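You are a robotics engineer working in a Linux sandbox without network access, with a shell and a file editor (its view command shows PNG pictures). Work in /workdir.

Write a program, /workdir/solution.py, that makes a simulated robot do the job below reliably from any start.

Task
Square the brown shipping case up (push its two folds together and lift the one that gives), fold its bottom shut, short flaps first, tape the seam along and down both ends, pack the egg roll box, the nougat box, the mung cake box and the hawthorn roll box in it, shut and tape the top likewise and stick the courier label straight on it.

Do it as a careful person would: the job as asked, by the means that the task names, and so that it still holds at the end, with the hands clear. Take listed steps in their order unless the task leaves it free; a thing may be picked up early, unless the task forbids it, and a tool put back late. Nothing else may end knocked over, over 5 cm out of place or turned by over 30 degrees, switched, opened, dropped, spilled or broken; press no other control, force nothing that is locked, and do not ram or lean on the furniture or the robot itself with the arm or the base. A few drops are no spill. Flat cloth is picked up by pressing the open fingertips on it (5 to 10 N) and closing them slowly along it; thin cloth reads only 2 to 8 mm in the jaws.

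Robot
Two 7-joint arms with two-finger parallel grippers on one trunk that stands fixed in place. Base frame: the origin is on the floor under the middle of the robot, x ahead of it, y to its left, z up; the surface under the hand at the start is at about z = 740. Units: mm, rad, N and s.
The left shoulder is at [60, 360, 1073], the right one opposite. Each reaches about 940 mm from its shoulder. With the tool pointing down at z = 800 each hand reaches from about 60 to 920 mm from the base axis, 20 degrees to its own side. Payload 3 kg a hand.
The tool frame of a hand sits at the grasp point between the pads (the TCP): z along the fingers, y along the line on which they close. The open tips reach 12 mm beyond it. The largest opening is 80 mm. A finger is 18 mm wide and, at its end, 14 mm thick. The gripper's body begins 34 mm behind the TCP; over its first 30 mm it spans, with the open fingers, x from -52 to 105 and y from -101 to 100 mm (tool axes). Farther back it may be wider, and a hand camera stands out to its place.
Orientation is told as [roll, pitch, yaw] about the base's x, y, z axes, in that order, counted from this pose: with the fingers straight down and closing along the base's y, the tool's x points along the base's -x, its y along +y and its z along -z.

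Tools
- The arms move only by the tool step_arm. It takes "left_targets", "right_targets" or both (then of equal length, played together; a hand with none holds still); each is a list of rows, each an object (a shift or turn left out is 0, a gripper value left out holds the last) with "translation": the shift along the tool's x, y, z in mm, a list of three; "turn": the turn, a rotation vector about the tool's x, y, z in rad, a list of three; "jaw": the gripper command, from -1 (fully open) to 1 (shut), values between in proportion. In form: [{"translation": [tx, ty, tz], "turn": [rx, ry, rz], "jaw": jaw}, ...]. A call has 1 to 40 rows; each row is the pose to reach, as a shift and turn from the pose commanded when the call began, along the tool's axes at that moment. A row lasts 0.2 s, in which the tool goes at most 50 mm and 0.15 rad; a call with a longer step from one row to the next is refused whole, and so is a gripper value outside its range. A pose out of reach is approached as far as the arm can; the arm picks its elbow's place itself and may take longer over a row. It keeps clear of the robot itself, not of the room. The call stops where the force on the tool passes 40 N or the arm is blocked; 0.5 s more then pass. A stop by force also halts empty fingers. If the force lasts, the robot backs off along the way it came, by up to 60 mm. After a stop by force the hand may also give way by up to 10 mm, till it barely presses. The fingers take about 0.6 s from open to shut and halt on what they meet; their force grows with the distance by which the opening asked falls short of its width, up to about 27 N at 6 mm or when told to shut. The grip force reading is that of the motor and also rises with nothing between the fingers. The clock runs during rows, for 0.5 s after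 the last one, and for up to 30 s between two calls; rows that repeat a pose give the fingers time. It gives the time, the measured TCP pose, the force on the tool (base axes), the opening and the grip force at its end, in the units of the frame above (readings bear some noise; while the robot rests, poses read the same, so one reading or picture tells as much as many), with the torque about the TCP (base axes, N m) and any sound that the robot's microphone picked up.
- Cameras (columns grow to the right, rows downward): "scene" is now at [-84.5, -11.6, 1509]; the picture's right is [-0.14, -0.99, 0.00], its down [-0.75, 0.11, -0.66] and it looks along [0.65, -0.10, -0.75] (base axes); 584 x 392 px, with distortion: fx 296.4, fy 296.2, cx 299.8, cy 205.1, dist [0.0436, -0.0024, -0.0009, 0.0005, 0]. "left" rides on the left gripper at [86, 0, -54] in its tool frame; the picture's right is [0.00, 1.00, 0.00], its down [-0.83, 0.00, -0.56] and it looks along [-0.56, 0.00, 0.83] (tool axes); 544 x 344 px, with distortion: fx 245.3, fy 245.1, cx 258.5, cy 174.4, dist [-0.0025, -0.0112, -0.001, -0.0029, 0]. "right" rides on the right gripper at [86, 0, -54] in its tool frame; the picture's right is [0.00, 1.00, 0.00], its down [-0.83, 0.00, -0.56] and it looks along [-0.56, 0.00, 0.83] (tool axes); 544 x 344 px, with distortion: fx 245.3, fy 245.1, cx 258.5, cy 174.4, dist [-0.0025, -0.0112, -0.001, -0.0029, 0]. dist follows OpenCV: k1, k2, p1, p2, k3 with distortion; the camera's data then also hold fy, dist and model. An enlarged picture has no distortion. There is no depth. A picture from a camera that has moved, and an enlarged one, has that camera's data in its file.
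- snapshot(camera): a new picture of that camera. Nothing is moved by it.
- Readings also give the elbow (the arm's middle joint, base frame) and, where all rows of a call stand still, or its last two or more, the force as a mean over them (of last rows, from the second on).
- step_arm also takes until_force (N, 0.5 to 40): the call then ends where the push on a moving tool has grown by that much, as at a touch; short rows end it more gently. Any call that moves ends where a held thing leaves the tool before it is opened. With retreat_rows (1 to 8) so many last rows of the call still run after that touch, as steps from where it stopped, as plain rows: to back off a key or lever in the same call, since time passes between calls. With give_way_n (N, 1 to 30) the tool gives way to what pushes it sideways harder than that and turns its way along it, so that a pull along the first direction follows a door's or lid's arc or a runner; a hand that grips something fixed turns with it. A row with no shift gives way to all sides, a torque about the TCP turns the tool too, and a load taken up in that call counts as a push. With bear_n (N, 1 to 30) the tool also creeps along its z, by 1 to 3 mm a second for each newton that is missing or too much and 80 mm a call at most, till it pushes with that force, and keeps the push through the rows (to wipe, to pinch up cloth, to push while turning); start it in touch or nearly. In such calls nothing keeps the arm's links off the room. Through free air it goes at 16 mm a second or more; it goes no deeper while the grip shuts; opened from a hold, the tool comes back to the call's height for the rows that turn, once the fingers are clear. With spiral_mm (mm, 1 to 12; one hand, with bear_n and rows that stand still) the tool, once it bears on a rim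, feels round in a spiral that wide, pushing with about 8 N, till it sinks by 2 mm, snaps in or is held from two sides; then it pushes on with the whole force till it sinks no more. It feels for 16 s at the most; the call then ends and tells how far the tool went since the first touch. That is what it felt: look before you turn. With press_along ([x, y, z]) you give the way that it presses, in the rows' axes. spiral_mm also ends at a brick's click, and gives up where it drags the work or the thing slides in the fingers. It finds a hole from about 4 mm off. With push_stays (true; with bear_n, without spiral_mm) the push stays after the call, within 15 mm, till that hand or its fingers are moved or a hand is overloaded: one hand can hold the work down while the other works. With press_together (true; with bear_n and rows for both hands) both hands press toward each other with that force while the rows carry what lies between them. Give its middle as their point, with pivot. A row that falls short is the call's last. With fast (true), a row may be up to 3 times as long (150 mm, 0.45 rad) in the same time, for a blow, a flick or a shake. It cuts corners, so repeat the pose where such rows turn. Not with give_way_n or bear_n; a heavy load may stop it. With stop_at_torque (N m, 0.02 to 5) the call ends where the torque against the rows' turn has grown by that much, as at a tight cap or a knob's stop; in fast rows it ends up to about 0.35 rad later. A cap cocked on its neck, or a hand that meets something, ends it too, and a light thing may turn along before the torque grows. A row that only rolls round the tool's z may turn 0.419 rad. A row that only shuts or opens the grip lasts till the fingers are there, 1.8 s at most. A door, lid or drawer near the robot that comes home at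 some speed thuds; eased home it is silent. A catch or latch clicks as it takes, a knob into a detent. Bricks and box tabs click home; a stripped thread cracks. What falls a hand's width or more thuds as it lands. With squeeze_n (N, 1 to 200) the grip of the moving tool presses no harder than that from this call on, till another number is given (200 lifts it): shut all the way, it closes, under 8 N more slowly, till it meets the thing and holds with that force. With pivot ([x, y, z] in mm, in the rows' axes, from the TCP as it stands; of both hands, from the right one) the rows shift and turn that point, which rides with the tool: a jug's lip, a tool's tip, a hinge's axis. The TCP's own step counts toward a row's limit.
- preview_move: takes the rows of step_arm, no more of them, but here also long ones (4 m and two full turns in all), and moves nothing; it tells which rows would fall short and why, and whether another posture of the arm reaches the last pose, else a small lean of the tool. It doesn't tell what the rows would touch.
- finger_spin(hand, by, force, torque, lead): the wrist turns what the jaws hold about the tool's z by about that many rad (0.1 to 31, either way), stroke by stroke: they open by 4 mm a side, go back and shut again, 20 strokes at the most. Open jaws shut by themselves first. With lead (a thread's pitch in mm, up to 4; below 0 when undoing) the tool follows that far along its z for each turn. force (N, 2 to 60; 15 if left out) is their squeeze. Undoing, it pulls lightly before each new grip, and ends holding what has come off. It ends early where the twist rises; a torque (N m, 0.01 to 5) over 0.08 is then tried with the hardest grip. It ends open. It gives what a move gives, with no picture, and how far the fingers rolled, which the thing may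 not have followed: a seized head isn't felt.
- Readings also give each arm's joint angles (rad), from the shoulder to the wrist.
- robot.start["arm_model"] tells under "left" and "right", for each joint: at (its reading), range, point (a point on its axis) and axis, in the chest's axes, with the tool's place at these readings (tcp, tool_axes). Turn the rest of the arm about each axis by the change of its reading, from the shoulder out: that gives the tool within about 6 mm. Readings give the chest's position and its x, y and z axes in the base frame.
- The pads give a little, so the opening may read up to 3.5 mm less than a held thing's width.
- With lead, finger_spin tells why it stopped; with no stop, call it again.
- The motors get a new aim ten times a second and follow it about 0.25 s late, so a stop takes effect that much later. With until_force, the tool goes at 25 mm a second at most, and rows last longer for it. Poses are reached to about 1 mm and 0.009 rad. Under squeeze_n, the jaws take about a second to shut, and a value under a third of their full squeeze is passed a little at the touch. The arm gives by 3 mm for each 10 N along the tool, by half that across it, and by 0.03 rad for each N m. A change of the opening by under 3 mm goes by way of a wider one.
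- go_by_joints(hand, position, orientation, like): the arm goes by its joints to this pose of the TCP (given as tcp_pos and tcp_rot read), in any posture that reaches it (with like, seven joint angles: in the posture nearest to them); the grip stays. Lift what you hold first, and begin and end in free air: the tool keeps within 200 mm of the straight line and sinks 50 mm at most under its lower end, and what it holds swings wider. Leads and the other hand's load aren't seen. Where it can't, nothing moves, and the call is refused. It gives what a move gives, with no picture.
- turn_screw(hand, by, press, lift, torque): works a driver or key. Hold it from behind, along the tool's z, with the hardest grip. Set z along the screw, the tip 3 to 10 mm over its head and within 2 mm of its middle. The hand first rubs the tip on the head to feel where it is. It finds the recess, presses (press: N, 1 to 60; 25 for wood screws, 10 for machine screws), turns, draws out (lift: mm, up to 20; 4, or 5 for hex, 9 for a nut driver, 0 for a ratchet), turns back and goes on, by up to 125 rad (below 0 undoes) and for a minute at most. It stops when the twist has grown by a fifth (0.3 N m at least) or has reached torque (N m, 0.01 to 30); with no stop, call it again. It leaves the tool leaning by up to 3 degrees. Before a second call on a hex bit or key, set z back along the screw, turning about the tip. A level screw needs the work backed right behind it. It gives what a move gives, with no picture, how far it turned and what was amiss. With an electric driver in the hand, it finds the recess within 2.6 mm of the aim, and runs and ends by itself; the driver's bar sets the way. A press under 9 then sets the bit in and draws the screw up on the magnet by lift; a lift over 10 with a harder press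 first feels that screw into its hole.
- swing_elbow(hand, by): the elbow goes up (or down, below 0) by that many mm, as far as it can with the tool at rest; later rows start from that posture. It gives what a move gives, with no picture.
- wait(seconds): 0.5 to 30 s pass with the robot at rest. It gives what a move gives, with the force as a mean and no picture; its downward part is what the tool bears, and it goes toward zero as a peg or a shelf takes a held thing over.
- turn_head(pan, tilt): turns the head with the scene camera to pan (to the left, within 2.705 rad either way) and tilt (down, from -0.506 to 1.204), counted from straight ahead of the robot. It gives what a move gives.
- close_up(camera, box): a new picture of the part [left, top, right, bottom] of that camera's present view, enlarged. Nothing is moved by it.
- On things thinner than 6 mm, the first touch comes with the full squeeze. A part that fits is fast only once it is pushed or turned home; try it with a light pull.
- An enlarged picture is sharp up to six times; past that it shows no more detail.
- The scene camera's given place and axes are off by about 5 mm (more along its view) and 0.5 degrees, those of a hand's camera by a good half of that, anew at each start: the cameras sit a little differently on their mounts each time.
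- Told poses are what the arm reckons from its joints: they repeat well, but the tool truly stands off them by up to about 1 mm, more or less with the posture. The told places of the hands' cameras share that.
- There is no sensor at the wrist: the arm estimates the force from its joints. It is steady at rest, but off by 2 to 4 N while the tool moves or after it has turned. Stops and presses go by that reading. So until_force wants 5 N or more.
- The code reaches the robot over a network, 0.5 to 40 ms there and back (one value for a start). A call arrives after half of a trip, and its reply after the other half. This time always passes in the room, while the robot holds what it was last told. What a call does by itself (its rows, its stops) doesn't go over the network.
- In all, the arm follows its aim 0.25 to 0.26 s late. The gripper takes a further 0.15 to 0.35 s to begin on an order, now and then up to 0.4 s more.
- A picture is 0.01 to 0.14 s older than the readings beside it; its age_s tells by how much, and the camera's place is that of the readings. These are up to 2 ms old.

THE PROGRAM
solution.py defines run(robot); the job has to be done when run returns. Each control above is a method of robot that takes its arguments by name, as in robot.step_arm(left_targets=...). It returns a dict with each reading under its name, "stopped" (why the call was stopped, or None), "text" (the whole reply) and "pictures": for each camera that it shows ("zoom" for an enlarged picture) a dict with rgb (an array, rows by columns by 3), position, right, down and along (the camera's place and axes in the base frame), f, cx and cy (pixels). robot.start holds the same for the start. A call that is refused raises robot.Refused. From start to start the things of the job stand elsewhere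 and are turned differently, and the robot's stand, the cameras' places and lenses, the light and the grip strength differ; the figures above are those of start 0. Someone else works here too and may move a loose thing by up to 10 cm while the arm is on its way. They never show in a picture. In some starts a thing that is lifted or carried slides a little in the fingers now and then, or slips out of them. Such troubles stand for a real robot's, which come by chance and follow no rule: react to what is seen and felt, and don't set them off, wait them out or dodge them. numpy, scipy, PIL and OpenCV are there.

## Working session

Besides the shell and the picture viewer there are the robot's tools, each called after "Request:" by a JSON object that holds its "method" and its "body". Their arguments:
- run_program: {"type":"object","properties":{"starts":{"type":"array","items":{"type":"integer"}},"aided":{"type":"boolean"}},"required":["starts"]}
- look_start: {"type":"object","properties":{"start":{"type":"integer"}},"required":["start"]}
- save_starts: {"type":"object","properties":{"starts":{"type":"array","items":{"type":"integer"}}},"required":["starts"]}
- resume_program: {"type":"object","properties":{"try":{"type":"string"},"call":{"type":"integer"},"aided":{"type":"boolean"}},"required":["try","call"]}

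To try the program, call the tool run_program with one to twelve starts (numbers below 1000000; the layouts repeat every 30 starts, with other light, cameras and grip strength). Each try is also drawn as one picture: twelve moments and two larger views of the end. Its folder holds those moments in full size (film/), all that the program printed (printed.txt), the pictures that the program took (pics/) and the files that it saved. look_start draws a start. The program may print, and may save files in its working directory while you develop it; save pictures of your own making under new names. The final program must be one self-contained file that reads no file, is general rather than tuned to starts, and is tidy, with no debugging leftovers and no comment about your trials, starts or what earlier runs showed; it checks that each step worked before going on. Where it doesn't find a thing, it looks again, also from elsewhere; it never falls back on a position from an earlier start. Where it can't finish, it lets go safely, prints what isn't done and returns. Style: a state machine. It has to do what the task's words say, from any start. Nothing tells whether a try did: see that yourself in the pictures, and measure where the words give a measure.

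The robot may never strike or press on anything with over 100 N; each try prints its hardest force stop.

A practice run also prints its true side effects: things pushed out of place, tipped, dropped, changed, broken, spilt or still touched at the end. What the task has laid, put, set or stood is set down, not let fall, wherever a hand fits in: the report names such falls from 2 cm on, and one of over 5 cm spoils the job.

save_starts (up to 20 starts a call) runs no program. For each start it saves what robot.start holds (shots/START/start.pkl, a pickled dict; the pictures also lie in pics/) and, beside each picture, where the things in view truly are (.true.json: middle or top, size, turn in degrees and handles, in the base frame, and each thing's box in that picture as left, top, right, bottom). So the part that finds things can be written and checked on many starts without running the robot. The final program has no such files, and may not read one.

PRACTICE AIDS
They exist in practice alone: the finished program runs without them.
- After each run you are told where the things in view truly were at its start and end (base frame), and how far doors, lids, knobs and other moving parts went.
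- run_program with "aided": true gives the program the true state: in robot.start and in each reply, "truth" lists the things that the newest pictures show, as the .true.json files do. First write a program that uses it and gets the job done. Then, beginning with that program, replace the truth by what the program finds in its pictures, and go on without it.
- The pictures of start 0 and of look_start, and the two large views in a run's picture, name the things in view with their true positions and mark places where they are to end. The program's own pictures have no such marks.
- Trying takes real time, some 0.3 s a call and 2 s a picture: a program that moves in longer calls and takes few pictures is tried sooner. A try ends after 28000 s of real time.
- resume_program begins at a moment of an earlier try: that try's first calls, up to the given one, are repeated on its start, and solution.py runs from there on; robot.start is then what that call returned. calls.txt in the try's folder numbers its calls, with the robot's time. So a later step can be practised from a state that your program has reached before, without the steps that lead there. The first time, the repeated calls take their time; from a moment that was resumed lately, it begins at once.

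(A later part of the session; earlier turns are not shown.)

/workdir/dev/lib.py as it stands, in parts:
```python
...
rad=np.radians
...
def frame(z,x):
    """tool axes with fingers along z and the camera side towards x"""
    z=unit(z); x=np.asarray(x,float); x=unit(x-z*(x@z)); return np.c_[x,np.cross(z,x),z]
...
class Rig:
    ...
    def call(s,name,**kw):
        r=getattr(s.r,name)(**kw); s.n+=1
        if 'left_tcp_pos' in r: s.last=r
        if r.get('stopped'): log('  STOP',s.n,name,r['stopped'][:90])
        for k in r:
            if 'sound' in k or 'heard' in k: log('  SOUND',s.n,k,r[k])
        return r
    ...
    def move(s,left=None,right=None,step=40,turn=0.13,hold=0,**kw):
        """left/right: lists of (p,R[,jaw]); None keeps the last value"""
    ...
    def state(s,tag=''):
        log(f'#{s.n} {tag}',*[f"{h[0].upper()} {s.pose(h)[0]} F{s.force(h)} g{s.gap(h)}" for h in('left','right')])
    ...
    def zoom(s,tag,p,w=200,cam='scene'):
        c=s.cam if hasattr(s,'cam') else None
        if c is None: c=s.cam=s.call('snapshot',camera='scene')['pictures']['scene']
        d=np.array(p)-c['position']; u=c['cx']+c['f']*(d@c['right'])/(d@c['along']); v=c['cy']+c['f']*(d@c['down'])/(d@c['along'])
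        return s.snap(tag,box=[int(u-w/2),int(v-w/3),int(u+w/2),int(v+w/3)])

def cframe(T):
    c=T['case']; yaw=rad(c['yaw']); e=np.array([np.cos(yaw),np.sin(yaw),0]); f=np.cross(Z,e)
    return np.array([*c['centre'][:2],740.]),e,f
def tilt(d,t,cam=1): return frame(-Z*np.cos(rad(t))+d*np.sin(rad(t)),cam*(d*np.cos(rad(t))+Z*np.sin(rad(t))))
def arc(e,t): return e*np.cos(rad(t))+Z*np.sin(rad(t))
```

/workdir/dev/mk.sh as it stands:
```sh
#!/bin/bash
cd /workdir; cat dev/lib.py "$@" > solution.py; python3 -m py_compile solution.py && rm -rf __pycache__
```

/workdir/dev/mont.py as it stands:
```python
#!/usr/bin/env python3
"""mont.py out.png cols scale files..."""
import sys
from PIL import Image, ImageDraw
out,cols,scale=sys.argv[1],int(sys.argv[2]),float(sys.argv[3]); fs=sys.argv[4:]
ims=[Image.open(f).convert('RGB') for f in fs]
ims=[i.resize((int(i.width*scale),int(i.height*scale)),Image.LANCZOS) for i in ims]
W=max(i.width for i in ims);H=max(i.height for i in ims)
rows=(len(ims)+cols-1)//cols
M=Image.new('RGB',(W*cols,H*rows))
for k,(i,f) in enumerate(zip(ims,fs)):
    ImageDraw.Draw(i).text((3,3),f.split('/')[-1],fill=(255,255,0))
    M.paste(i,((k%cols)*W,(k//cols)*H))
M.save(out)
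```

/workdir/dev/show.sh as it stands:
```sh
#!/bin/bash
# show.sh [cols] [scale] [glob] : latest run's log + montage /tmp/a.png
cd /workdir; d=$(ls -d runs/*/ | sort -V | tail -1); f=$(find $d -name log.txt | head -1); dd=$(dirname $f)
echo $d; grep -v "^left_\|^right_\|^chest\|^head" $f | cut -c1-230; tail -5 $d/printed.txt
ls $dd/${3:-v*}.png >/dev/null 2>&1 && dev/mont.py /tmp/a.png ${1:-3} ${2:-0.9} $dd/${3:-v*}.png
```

```bash
cd /workdir; dev/show.sh 3 0.8
```

```text
runs/013_start0/
#2 s L [ 530.6  118.2 1034.3] F[ 0.5 -0.2  0.1] g79.9 R [ 470.9 -215.   961.9] F[ 1.7 -1.7 -1.7] g79.9
     case [468.0, -145.0, 742.0] -89.0 0 bBf=0 btf=0 bw=178 fBf=0 ftf=0 lBf=0 ltf=0 lw=2
   q [1.204, 0.449, -0.443, 2.213, 0.363, 0.55, 2.079] [0.049, 0.152, -0.194, 2.667, 0.108, 0.328, 1.312]
#4 down L [465.  -18.4 753.8] F[-0.8 -2.4  4.7] g40.0 R [ 472.2 -417.6  753.7] F[ 4.3  3.3 -3.3] g40.0
   q [1.168, 0.654, -0.358, 2.138, 0.766, 0.405, 1.765] [0.101, 0.243, -0.168, 2.663, 0.18, 0.241, 1.321]
#6 t20 L [466.  -22.2 753.7] F[-0.8  8.2  2.5] g40.0 R [ 471.6 -402.7  800. ] F[ 3.8 -8.3 -2.5] g40.0
     case [469.0, -142.0, 742.0] -89.0 0 bBf=0 btf=0 bw=160 fBf=0 ftf=0 lBf=0 ltf=0 lw=20 rBf=-0
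   q [0.641, 0.646, 0.154, 2.068, 1.707, 0.372, 0.705] [0.18, -0.007, -0.208, 2.691, 0.007, 0.457, 1.518]
#8 t60 L [466.5 -60.3 759.1] F[-0.2  2.   1.2] g40.0 R [ 471.5 -371.2  874.3] F[ 4.3 -0.6 -3. ] g40.0
     case [470.0, -184.0, 748.0] -89.0 3 bBf=0 btf=0 bw=112 fBf=0 lBf=0 ltf=0 lw=68 rBf=-0 rw=68
   q [0.496, 0.689, 0.175, 2.096, 2.011, 0.798, 0.314] [0.229, -0.052, -0.145, 2.688, -0.007, 0.506, 1.642]
#10 t90 L [466.6 -76.1 766.7] F[0.6 2.1 1.3] g40.0 R [ 470.6 -324.2  890.2] F[ 3.3  1.1 -3.5] g40.0
     case [471.0, -200.0, 755.0] -89.0 7 bBf=0 btf=0 bw=84 fBf=0 lBf=0 ltf=0 lw=96 rBf=-0 rw=96
#12 rel L [466.6 -76.4 766.9] F[0.6 0.7 2.4] g40.0 R [ 472.9 -453.7  869.1] F[ 4.1  4.  -2.6] g40.0
     case [471.0, -200.0, 754.0] -89.0 6 bBf=0 btf=0 bw=144 fBf=0 ftf=0 lBf=0 ltf=0 lw=36 rBf=-0
{'case': {'name': 'brown shipping case', 'centre': [471.0, -200.0, 754.0], 'size': [220.0, 101.0, 4.0], 'yaw': -89.0, 'tilt': 6, 'foot_top_z': [740.0, 768.0]}, 'egg roll box': {'name': 'egg roll box', 'centre': [613.0, 237.0, 767.
```

View /tmp/a.png

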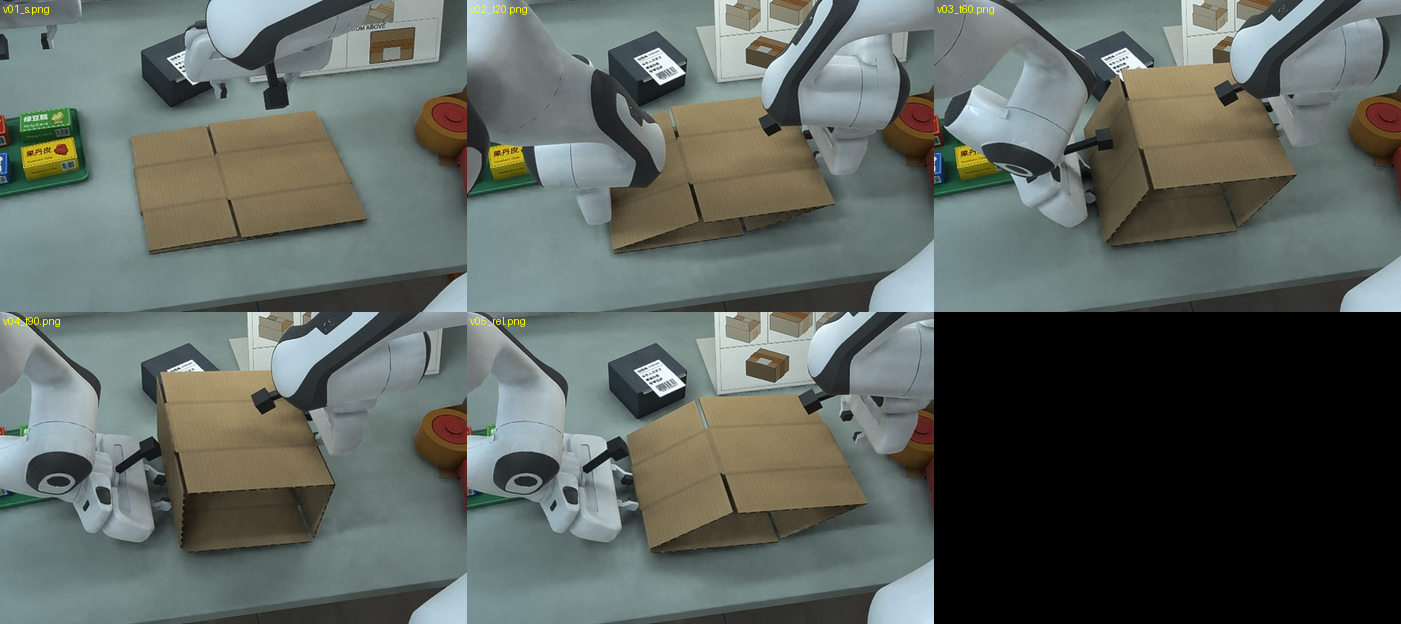

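```bash
cd /workdir; cat > dev/e2.py <<'E'
def run(robot):
    g=Rig(robot); V=[470,-200,800]
    T=g.zoom('s',V,260)
    O,e,f=cframe(T); O=O-1.5*e; A=O-110*e; B=O+110*e; C=O+260*e
    RL=tilt(e,0); RR=tilt(-e,0,1)
    g.move(left=(A-25*e+90*Z,RL,40),right=(C+25*e+90*Z,RR,40))
    g.move(left=(A-15*e+14*Z,RL),right=(C+15*e+14*Z,RR),step=15,hold=2)
    def wp(t,sq,dn=0):
        tl=np.interp(t,[12,88],[0,58]); R=tilt(e,tl); sh=np.interp(t,[20,90],[0,120])*e
        h=np.interp(tl,[0,20,45,58],[2,8,15,26])
        corner=A+sh+h*Z+e*(h-3.5)/np.tan(rad(max(t,45)))*np.interp(t,[20,50],[0,1])-e*np.interp(t,[20,90],[0,3.5])
        Q=tilt(-e,-np.interp(t,[40,85,115,160],[0,22,22,0]))
        Cc=B+sh+3.5*Z+150*arc(e,t)+3.5*arc(e,t-90)
        return (corner-R@[8,0,12]+sq*e,R),(Cc-sq*e-dn*arc(e,t)-Q@[8,0,np.interp(t,[2,30],[9,2])],Q)
    def seq(L,tag,left=True):
        W=[wp(*a) for a in L]; g.move(left=[w[0] for w in W] if left else None,right=[w[1] for w in W],step=5,turn=.06,hold=2); return g.zoom(tag,V,260)
    seq([(2,8),(4,8),(6,8),(8,7),(10,6),(15,4),(20,3)]+[(t,2,1) for t in range(25,61,5)],'t60')
    seq([(t,1,4) for t in range(65,91,5)],'t90')
    g.move(left=[(g.p['left']-30*e,None),(g.p['left']-120*e+150*Z,None)],step=15); g.zoom('leftoff',V,260)
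    seq([(t,0,4) for t in range(95,121,5)],'t120',False)
    seq([(t,0,2) for t in range(125,171,5)],'t170',False)
    seq([(t,0,2) for t in range(165,69,-5)],'back',False)
    g.move(right=[(g.p['right']+60*e+30*Z,RR)],step=10,hold=5); T=g.zoom('rel',V,260)
    g.call('wait',seconds=20); g.zoom('rel20',V,260)
E
dev/mk.sh dev/e2.py
```

```text
(no output)
```

Request:
{"method": "resume_program", "body": {"try": "runs/008_start0", "call": 5, "aided": true}}

```text
start 0: the program ran to its end; ended at 81 s after 21 calls; force stops 0; side effects: none; picture: runs/014_start0/film.png
truly, at the start (base frame, mm): brown shipping case middle [445.0, -214.0, 742.0], turned -74.0 degrees; egg roll box middle [613.0, 237.0, 767.0], turned -82.0 degrees; brown shipping case inside top [402.0, -226.0, 818.0], turned -74.0 degrees; nougat box middle [530.0, 229.0, 763.0], turned -87.0 degrees; mung cake box middle [624.0, 119.0, 765.0], turned -88.0 degrees; hawthorn roll box middle [541.0, 111.0, 766.0], turned -83.0 degrees; courier label middle [695.0, -169.0, 815.0], turned -65.0 degrees; brown shipping case back wall middle [485.0, -358.0, 751.0], turned to 178.0 degrees (shut 90.0, open 0.0); brown shipping case back top flap middle [571.0, -334.0, 751.0], turned to 0.0 degrees (shut 90.0, open 0.0); brown shipping case back bottom flap middle [399.0, -382.0, 751.0], turned to 0.0 degrees (shut 90.0, open 0.0); green order tray middle [577.0, 174.0, 746.0], turned -175.0 degrees; brown shipping case front top flap middle [530.0, -190.0, 742.0], turned to 0.0 degrees (shut 90.0, open 0.0); brown shipping case left wall middle [435.0, -180.0, 748.0], turned to 2.0 degrees (shut 90.0, open 0.0); brown shipping case front bottom flap middle [359.0, -237.0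, 742.0], turned to 0.0 degrees (shut 90.0, open 0.0); brown shipping case left top flap middle [517.0, -157.0, 748.0], turned to 0.0 degrees (shut 90.0, open 0.0); brown shipping case left bottom flap middle [354.0, -202.0, 748.0], turned to 0.0 degrees (shut 90.0, open 0.0)
truly, at the end (base frame, mm): brown shipping case middle [468.0, -149.0, 742.0], turned -86.0 degrees; egg roll box middle [613.0, 237.0, 767.0], turned -82.0 degrees; brown shipping case inside top [424.0, -152.0, 818.0], turned -86.0 degrees; nougat box middle [530.0, 229.0, 763.0], turned -87.0 degrees; mung cake box middle [624.0, 119.0, 765.0], turned -88.0 degrees; hawthorn roll box middle [541.0, 111.0, 766.0], turned -83.0 degrees; courier label middle [695.0, -169.0, 815.0], turned -65.0 degrees; brown shipping case left wall middle [466.0, -113.0, 759.0], turned to 10.2 degrees (shut 90.0, open 0.0); brown shipping case left top flap middle [551.0, -107.0, 759.0], turned to 0.1 degrees (shut 90.0, open 0.0); brown shipping case left bottom flap middle [381.0, -118.0, 759.0], turned to 0.1 degrees (shut 90.0, open 0.0); brown shipping case right bottom flap middle [396.0, -338.0, 755.0], turned to -0.0 degrees (shut 90.0, open 0.0); brown shipping case back wall middle [478.0, -296.0, 772.0], turned to 169.8 degrees (shut 90.0, open 0.0); red tape gun middle [473.0, -618.0, 769.0], turned -21.0 degrees; brown shipping case back bottom flap middle [389.0, -302.0, 772.0], turned to 0.0 degrees (shut 90.0, open 0.0); brown shipping case front top flap middle [557.0, -143.0, 742.0], turned to 0.1 degrees (shut 90.0, open 0.0); brown shipping case front bottom flap middle [380.0, -155.0, 742.0], turned to 0.2 degrees (shut 90.0, open 0.0)
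truly, parts that move: brown shipping case back wall turns from 90 (shut) to 0 (open) degrees: 178 at the start, 83.9 to 178 on the way, 169.8 at the end; brown shipping case back top flap turns from 90 (shut) to 0 (open) degrees: 0 at the start, 0 to 0 on the way, 0 at the end; brown shipping case back bottom flap turns from 90 (shut) to 0 (open) degrees: 0 at the start, 0 to 0 on the way, 0 at the end; brown shipping case front top flap turns from 90 (shut) to 0 (open) degrees: 0 at the start, 0 to 0.1 on the way, 0.1 at the end; brown shipping case left wall turns from 90 (shut) to 0 (open) degrees: 2 at the start, 2 to 96.1 on the way, 10.2 at the end; brown shipping case front bottom flap turns from 90 (shut) to 0 (open) degrees: 0 at the start, 0 to 0.2 on the way, 0.2 at the end; brown shipping case left top flap turns from 90 (shut) to 0 (open) degrees: 0 at the start, 0 to 0.1 on the way, 0.1 at the end; brown shipping case left bottom flap turns from 90 (shut) to 0 (open) degrees: 0 at the start, 0 to 0.1 on the way, 0.1 at the end
```

```bash
cd /workdir; dev/show.sh 3 0.8
```

```text
runs/014_start0/
#2 s L [ 530.6  118.2 1034.3] F[ 0.5 -0.2  0.1] g79.9 R [ 470.9 -215.   961.9] F[ 1.7 -1.7 -1.7] g79.9
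     case [468.0, -145.0, 742.0] -89.0 0 bBf=0 btf=0 bw=178 fBf=0 ftf=0 lBf=0 ltf=0 lw=2
#6 t60 L [467.3 -91.7 756.5] F[-0.3  4.   3. ] g40.0 R [ 472.3 -405.4  874.6] F[ 3.5 -0.3 -0.4] g40.0
     case [471.0, -216.0, 747.0] -89.0 3 bBf=0 btf=0 bw=114 fBf=0 lBf=0 ltf=0 lw=66 rBf=-0 rw=66
#8 t90 L [ 467.7 -135.8  764.8] F[0.9 3.9 0.2] g40.0 R [ 471.8 -382.   895.1] F[ 3.   0.5 -0. ] g40.0
     case [472.0, -260.0, 753.0] -89.0 6 bBf=0 btf=0 bw=84 fBf=0 lBf=0 ltf=0 lw=96 rBf=-0 rw=96
#10 leftoff L [465.6 -16.2 915.8] F[ 0.5 -0.8  2. ] g40.0 R [ 472.  -382.7  894.1] F[ 4.5  0.9 -3.4] g40.0
     case [471.0, -186.0, 742.0] -88.0 0 bBf=0 btf=0 bw=147 fBf=0 ftf=0 lBf=0 ltf=0 lw=33 rBf=-0
#12 t120 L [465.6 -16.3 915.7] F[-0.8 -0.5  2.2] g40.0 R [ 471.  -310.   876.3] F[ 4.2  2.  -3.7] g40.0
     case [471.0, -186.0, 742.0] -88.0 0 bBf=0 btf=0 bw=147 fBf=0 ftf=0 lBf=0 ltf=0 lw=33 rBf=-0
#14 t170 L [465.3 -16.4 915.7] F[0.8 0.  3.8] g40.0 R [ 469.3 -235.6  775.1] F[ 3.1  2.4 -3.6] g40.0
     case [468.0, -149.0, 742.0] -86.0 0 bBf=0 btf=0 bw=174 fBf=0 ftf=0 lBf=0 ltf=0 lw=6 rBf=-0
#17 back L [465.3 -16.5 915.7] F[1.6 0.  2.2] g40.0 R [ 471.8 -399.7  884.8] F[ 4.   2.4 -4.9] g40.0
     case [468.0, -149.0, 742.0] -86.0 0 bBf=0 btf=0 bw=170 fBf=0 ftf=0 lBf=0 ltf=0 lw=10 rBf=-0
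#19 rel L [465.3 -16.5 915.7] F[0.1 1.  3.5] g40.0 R [ 472.8 -459.5  914.6] F[ 4.6  3.  -4.8] g40.0
     case [468.0, -149.0, 742.0] -86.0 0 bBf=0 bw=170 fBf=0 ftf=0 lBf=0 ltf=0 lw=10 rBf=-0
#21 rel20 L [465.3 -16.5 915.7] F[ 0.6 -0.1  2.4] g40.0 R [ 472.8 -459.5  914.6] F[ 4.3  2.7 -4.5] g40.0
     case [468.0, -149.0, 742.0] -86.0 0 bBf=0 bw=170 fBf=0 ftf=0 lBf=0 ltf=0 lw=10 rBf=-0
```

View /tmp/a.png

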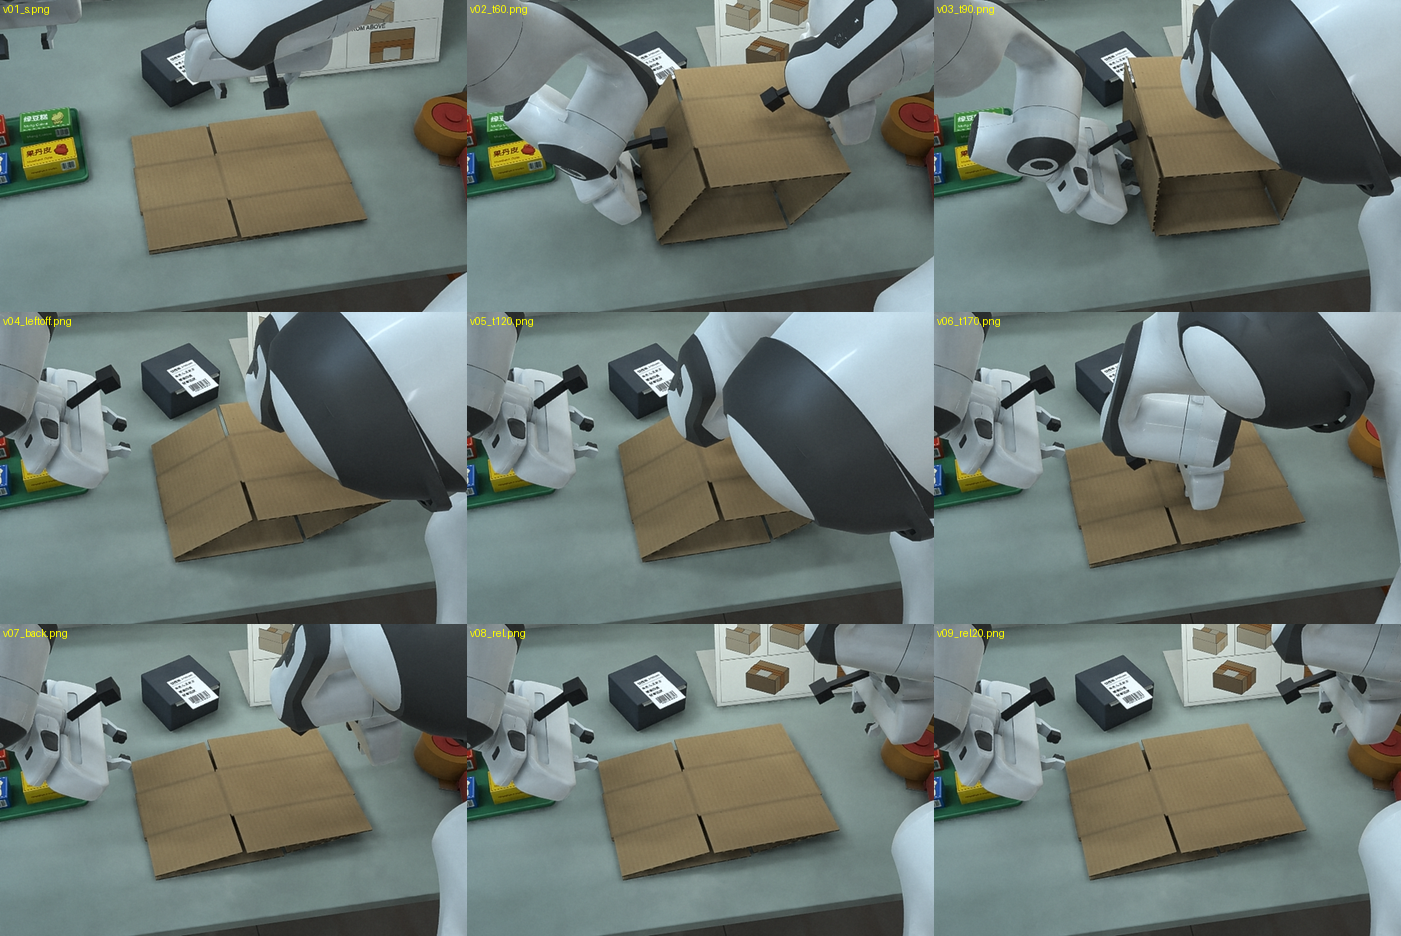

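```bash
cd /workdir; cat > dev/e2b.py <<'E'
def run(robot):
    g=Rig(robot); V=[470,-200,800]; e=np.array([0.017,-1,0])
    def hold_rel(tag):
        p=g.p['right'].copy(); R=g.R['right']
        g.move(right=[(p+60*e-10*Z,R),(p+130*e-30*Z,R)],step=10,hold=5); T=g.zoom(tag,V,260)
    g.move(left=(g.p['left']-8*Z,None),step=3)
    g.zoom('t90',V,260)
    for i in range(3): g.call('wait',seconds=30)
    g.zoom('held',V,260)
    for k in range(3):
        g.move(right=(g.p['right']-10*e-2*Z,None),step=3,hold=2); g.zoom(f'more{k}',V,260)
    hold_rel('rel')
    g.move(left=[(g.p['left']-30*e,None),(g.p['left']-120*e+150*Z,None)],step=15); g.zoom('leftoff',V,260)
E
dev/mk.sh dev/e2b.py
```

```text
(no output)
```

Request:
{"method": "resume_program", "body": {"try": "runs/014_start0", "call": 13, "aided": true}}

```text
start 0: the program ran to its end; ended at 137 s after 17 calls; force stops 0; side effects: none; picture: runs/015_start0/film.png
truly, at the start (base frame, mm): brown shipping case middle [445.0, -214.0, 742.0], turned -74.0 degrees; egg roll box middle [613.0, 237.0, 767.0], turned -82.0 degrees; brown shipping case inside top [402.0, -226.0, 818.0], turned -74.0 degrees; nougat box middle [530.0, 229.0, 763.0], turned -87.0 degrees; mung cake box middle [624.0, 119.0, 765.0], turned -88.0 degrees; hawthorn roll box middle [541.0, 111.0, 766.0], turned -83.0 degrees; courier label middle [695.0, -169.0, 815.0], turned -65.0 degrees; brown shipping case back wall middle [485.0, -358.0, 751.0], turned to 178.0 degrees (shut 90.0, open 0.0); brown shipping case back top flap middle [571.0, -334.0, 751.0], turned to 0.0 degrees (shut 90.0, open 0.0); brown shipping case back bottom flap middle [399.0, -382.0, 751.0], turned to 0.0 degrees (shut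 90.0, open 0.0); green order tray middle [577.0, 174.0, 746.0], turned -175.0 degrees; brown shipping case front top flap middle [530.0, -190.0, 742.0], turned to 0.0 degrees (shut 90.0, open 0.0); brown shipping case left wall middle [435.0, -180.0, 748.0], turned to 2.0 degrees (shut 90.0, open 0.0); brown shipping case front bottom flap middle [359.0, -237.0, 742.0], turned to 0.0 degrees (shut 90.0, open 0.0); brown shipping case left top flap middle [517.0, -157.0, 748.0], turned to 0.0 degrees (shut 90.0, open 0.0); brown shipping case left bottom flap middle [354.0, -202.0, 748.0], turned to 0.0 degrees (shut 90.0, open 0.0)
truly, at the end (base frame, mm): brown shipping case middle [470.0, -268.0, 742.0], turned -89.0 degrees; egg roll box middle [613.0, 237.0, 767.0], turned -82.0 degrees; nougat box middle [530.0, 229.0, 763.0], turned -87.0 degrees; mung cake box middle [624.0, 119.0, 765.0], turned -88.0 degrees; hawthorn roll box middle [541.0, 111.0, 766.0], turned -83.0 degrees; courier label middle [695.0, -169.0, 815.0], turned -65.0 degrees; brown shipping case right wall middle [473.0, -423.0, 804.0], turned to 54.4 degrees (shut 90.0, open 0.0); brown shipping case right bottom flap middle [388.0, -424.0, 803.0], turned to -0.0 degrees (shut 90.0, open 0.0); brown shipping case right top flap middle [558.0, -421.0, 803.0], turned to -0.0 degrees (shut 90.0, open 0.0); brown shipping case back wall middle [472.0, -355.0, 867.0], turned to 125.6 degrees (shut 90.0, open 0.0); brown shipping case back bottom flap middle [383.0, -356.0, 867.0], turned to 0.0 degrees (shut 90.0, open 0.0); brown shipping case back top flap middle [561.0, -353.0, 867.0], turned to 0.0 degrees (shut 90.0, open 0.0); red tape gun middle [473.0, -618.0, 769.0], turned -21.0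 degrees; brown shipping case left wall middle [469.0, -200.0, 806.0], turned to 54.4 degrees (shut 90.0, open 0.0); brown shipping case left top flap middle [554.0, -198.0, 806.0], turned to 0.0 degrees (shut 90.0, open 0.0); brown shipping case left bottom flap middle [384.0, -201.0, 806.0], turned to 0.0 degrees (shut 90.0, open 0.0)
truly, parts that move: brown shipping case back wall turns from 90 (shut) to 0 (open) degrees: 178 at the start, 57 to 178 on the way, 125.6 at the end; brown shipping case back top flap turns from 90 (shut) to 0 (open) degrees: 0 at the start, 0 to 0 on the way, 0 at the end; brown shipping case back bottom flap turns from 90 (shut) to 0 (open) degrees: 0 at the start, 0 to 0 on the way, 0 at the end; brown shipping case front top flap turns from 90 (shut) to 0 (open) degrees: 0 at the start, 0 to 0.2 on the way, 0.2 at the end; brown shipping case left wall turns from 90 (shut) to 0 (open) degrees: 2 at the start, 2 to 123 on the way, 54.4 at the end; brown shipping case front bottom flap turns from 90 (shut) to 0 (open) degrees: 0 at the start, 0 to 0.2 on the way, 0.2 at the end; brown shipping case left top flap turns from 90 (shut) to 0 (open) degrees: 0 at the start, 0 to 0 on the way, 0 at the end; brown shipping case left bottom flap turns from 90 (shut) to 0 (open) degrees: 0 at the start, 0 to 0 on the way, 0 at the end
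```

```bash
cd /workdir; dev/show.sh 4 0.7; head -16 runs/014_start0/calls.txt
```

```text
runs/015_start0/
#3 t90 L [ 468.4 -136.1  760.2] F[1.5 2.9 8.5] g40.0 R [ 471.7 -382.4  894.5] F[ 4.1  1.9 -0.3] g40.0
     case [472.0, -261.0, 751.0] -89.0 5 bBf=0 btf=0 bw=85 fBf=0 lBf=0 ltf=0 lw=95 rBf=-0 rw=95
#7 held L [ 468.3 -136.3  760.1] F[1.6 3.2 7.3] g40.0 R [ 471.7 -382.4  894.4] F[ 4.2  1.1 -2.5] g40.0
     case [472.0, -261.0, 751.0] -89.0 5 bBf=0 btf=0 bw=85 fBf=0 lBf=0 ltf=0 lw=95 rBf=-0 rw=95
#9 more0 L [ 468.1 -135.5  761.6] F[ 0.9  6.3 10.2] g40.0 R [ 471.8 -374.1  893.9] F[ 2.7 -6.   3.6] g40.0
     case [472.0, -261.0, 752.0] -89.0 5 bBf=0 btf=0 bw=81 fBf=0 lBf=0 ltf=0 lw=99 rBf=-0 rw=99
#11 more1 L [ 468.3 -135.5  760.7] F[0.3 4.7 9.1] g40.0 R [ 471.3 -363.9  889.7] F[ 3.2 -2.4 -2.6] g40.0
     case [473.0, -287.0, 754.0] -89.0 6 bBf=0 btf=0 bw=66 fBf=0 lBf=0 ltf=0 lw=114 rBf=-0 rw=114
#13 more2 L [ 468.3 -135.4  761.8] F[-1.4  6.4 10.6] g40.0 R [ 470.5 -354.3  887.5] F[ 4.  -6.3 -2.2] g40.0
     case [472.0, -298.0, 757.0] -89.0 8 bBf=0 btf=0 bw=57 fBf=0 lBf=0 ltf=0 lw=123 rBf=-0 rw=123
#15 rel L [ 467.6 -136.6  760. ] F[-0.   1.9  8.4] g40.0 R [ 472.5 -482.8  859.5] F[ 5.   1.7 -3.3] g40.0
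     case [470.0, -268.0, 742.0] -89.0 0 bBf=0 btf=0 bw=125 ftf=0 lBf=0 ltf=0 lw=55 rBf=-0 rw=55
#17 leftoff L [465.6 -16.5 908.3] F[ 0.6 -1.8  2.9] g40.0 R [ 472.6 -482.6  859.3] F[ 4.3  3.3 -3.8] g40.0
     case [470.0, -268.0, 742.0] -89.0 0 bBf=0 btf=0 bw=126 lBf=0 ltf=0 lw=54 rBf=-0 rw=54
1 2.2 s step_arm
2 4.2 s step_arm
3 5.5 s step_arm
4 8.4 s step_arm
5 10.0 s step_arm
6 10.0 s snapshot
7 10.1 s close_up
8 13.4 s step_arm
9 15.5 s step_arm
10 23.3 s step_arm
11 23.4 s close_up
12 29.2 s step_arm
13 29.2 s close_up
14 32.8 s step_arm
15 32.8 s close_up
16 37.6 s step_arm
```

```bash
cd /workdir
cat > dev/e2.py <<'E'
def run(robot):
    g=Rig(robot); V=[470,-200,800]
    T=g.zoom('s',V,260)
    O,e,f=cframe(T); O=O-1.5*e; A=O-110*e; B=O+110*e; C=O+260*e
    RL=tilt(e,0)
    RR=frame(-arc(e,83),-f)      # tool y points left (-e)
    tip=np.array([0,-40,12.])    # inner edge of the outer finger's tip
    g.move(left=(A-25*e+90*Z,RL,40),right=(C+20*e+90*Z-RR@tip,RR,80))
    g.move(left=(A-15*e+14*Z,RL),right=(C+10*e+4*Z-RR@tip,RR),step=15,hold=2); g.state('down')
    def wp(t,sq,dn=0):
        tl=np.interp(t,[12,85],[0,54]); R=tilt(e,tl); sh=np.interp(t,[20,70],[0,100])*e
        h=np.interp(tl,[0,20,45,54],[2,8,16,24])
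        corner=A+sh+h*Z+e*(h-3.5)/np.tan(rad(max(t,45)))*np.interp(t,[20,50],[0,1])-e*np.interp(t,[20,90],[0,3.5])
        Cc=B+sh+3.5*Z+150*arc(e,t)+np.interp(t,[0,90,180],[0,3.5,0])*e
        return (corner-R@[8,0,12]+sq*e,R),(Cc-sq*e-(4.7+dn)*Z-.5*e-RR@tip,RR)
    def seq(L,tag,left=True):
        W=[wp(*a) for a in L]; g.move(left=[w[0] for w in W] if left else None,right=[w[1] for w in W],step=5,turn=.06,hold=2); return g.zoom(tag,V,260)
    T=seq([(2,8),(4,8),(6,8),(8,7)],'t8')
    if T['case left wall']['now']<4: return
    seq([(10,6),(15,4),(20,3)]+[(t,2,np.interp(t,[25,60],[0,3])) for t in range(25,61,5)],'t60')
    seq([(t,1,np.interp(t,[65,80],[4,7])) for t in range(65,86,5)],'t85')
    g.move(left=[(g.p['left']-30*e,None),(g.p['left']-120*e+150*Z,None)],step=15); g.zoom('leftoff',V,260)
    seq([(t,0,7) for t in range(90,121,5)],'t120',False)
    seq([(t,0,5) for t in range(125,166,5)],'t165',False)
    seq([(t,0,np.interp(t,[100,160],[0,4])) for t in range(160,99,-5)],'back',False)
    g.move(right=[(g.p['right']+60*e+20*Z,RR),(g.p['right']+100*e+40*Z,RR)],step=10,hold=5); T=g.zoom('rel',V,260)
E
dev/mk.sh dev/e2.py
```

```text
(no output)
```

Request:
{"method": "resume_program", "body": {"try": "runs/008_start0", "call": 5, "aided": true}}

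```text
start 0: the program ran to its end; ended at 19 s after 6 calls; force stops 0; side effects: order is still touched; order right is still touched; order left is still touched; picture: runs/016_start0/film.png
truly, at the start (base frame, mm): brown shipping case middle [445.0, -214.0, 742.0], turned -74.0 degrees; egg roll box middle [613.0, 237.0, 767.0], turned -82.0 degrees; brown shipping case inside top [402.0, -226.0, 818.0], turned -74.0 degrees; nougat box middle [530.0, 229.0, 763.0], turned -87.0 degrees; mung cake box middle [624.0, 119.0, 765.0], turned -88.0 degrees; hawthorn roll box middle [541.0, 111.0, 766.0], turned -83.0 degrees; courier label middle [695.0, -169.0, 815.0], turned -65.0 degrees; brown shipping case back wall middle [485.0, -358.0, 751.0], turned to 178.0 degrees (shut 90.0, open 0.0); brown shipping case back top flap middle [571.0, -334.0, 751.0], turned to 0.0 degrees (shut 90.0, open 0.0); brown shipping case back bottom flap middle [399.0, -382.0, 751.0], turned to 0.0 degrees (shut 90.0, open 0.0); green order tray middle [577.0, 174.0, 746.0], turned -175.0 degrees; brown shipping case front top flap middle [530.0, -190.0, 742.0], turned to 0.0 degrees (shut 90.0, open 0.0); brown shipping case left wall middle [435.0, -180.0, 748.0], turned to 2.0 degrees (shut 90.0, open 0.0); brown shipping case front bottom flap middle [359.0, -237.0, 742.0], turned to 0.0 degrees (shut 90.0, open 0.0); brown shipping case left top flap middle [517.0, -157.0, 748.0], turned to 0.0 degrees (shut 90.0, open 0.0); brown shipping case left bottom flap middle [354.0, -202.0, 748.0], turned to 0.0 degrees (shut 90.0, open 0.0)
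truly, at the end (base frame, mm): brown shipping case middle [469.0, -143.0, 747.0], turned -89.0 degrees; egg roll box middle [613.0, 237.0, 767.0], turned -82.0 degrees; brown shipping case inside top [424.0, -140.0, 823.0], turned -89.0 degrees; nougat box middle [530.0, 229.0, 763.0], turned -87.0 degrees; mung cake box middle [624.0, 119.0, 765.0], turned -88.0 degrees; hawthorn roll box middle [541.0, 111.0, 766.0], turned -83.0 degrees; courier label middle [695.0, -169.0, 815.0], turned -65.0 degrees; brown shipping case back wall middle [472.0, -292.0, 762.0], turned to 178.0 degrees (shut 90.0, open 0.0); brown shipping case left wall middle [468.0, -107.0, 752.0], turned to 2.0 degrees (shut 90.0, open 0.0); brown shipping case back bottom flap middle [383.0, -294.0, 762.0], turned to 0.0 degrees (shut 90.0, open 0.0); brown shipping case back top flap middle [561.0, -290.0, 762.0], turned to 0.0 degrees (shut 90.0, open 0.0); brown shipping case left top flap middle [553.0, -106.0, 752.0], turned to 0.0 degrees (shut 90.0, open 0.0); brown shipping case left bottom flap middle [383.0, -109.0, 752.0], turned to 0.0 degrees (shut 90.0, open 0.0); brown shipping case front top flap middle [558.0, -141.0, 747.0], turned to 0.1 degrees (shut 90.0, open 0.0); brown shipping case front bottom flap middle [380.0, -144.0, 747.0], turned to 0.1 degrees (shut 90.0, open 0.0); green order tray middle [577.0, 174.0, 746.0], turned -175.0 degrees
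truly, parts that move: brown shipping case back wall turns from 90 (shut) to 0 (open) degrees: 178 at the start, 178 to 178 on the way, 178 at the end; brown shipping case back top flap turns from 90 (shut) to 0 (open) degrees: 0 at the start, 0 to 0 on the way, 0 at the end; brown shipping case back bottom flap turns from 90 (shut) to 0 (open) degrees: 0 at the start, 0 to 0 on the way, 0 at the end; brown shipping case front top flap turns from 90 (shut) to 0 (open) degrees: 0 at the start, 0 to 0.1 on the way, 0.1 at the end; brown shipping case left wall turns from 90 (shut) to 0 (open) degrees: 2 at the start, 2 to 2 on the way, 2 at the end; brown shipping case front bottom flap turns from 90 (shut) to 0 (open) degrees: 0 at the start, 0 to 0.1 on the way, 0.1 at the end; brown shipping case left top flap turns from 90 (shut) to 0 (open) degrees: 0 at the start, 0 to 0 on the way, 0 at the end; brown shipping case left bottom flap turns from 90 (shut) to 0 (open) degrees: 0 at the start, 0 to 0 on the way, 0 at the end
```

```bash
cd /workdir; dev/show.sh 3 0.8
```

```text
runs/016_start0/
#2 s L [ 530.6  118.2 1034.3] F[ 0.5 -0.2  0.1] g79.9 R [ 470.9 -215.   961.9] F[ 1.7 -1.7 -1.7] g79.9
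     case [468.0, -145.0, 742.0] -89.0 0 bBf=0 btf=0 bw=178 fBf=0 ftf=0 lBf=0 ltf=0 lw=2
#4 down L [465.6 -18.4 754.5] F[-0.2 -1.9  4.2] g40.0 R [ 471.7 -374.4  760.5] F[ 2.3 -1.7 -0.6] g79.9
#6 t8 L [466.9 -24.4 754.3] F[-2.2 15.3  9.8] g40.0 R [ 471.4 -363.1  776.6] F[  2.5 -20.4  -1.3] g80.1
     case [469.0, -143.0, 747.0] -89.0 3 bBf=0 btf=0 bw=178 fBf=0 ftf=0 lBf=0 ltf=0 lw=2
```

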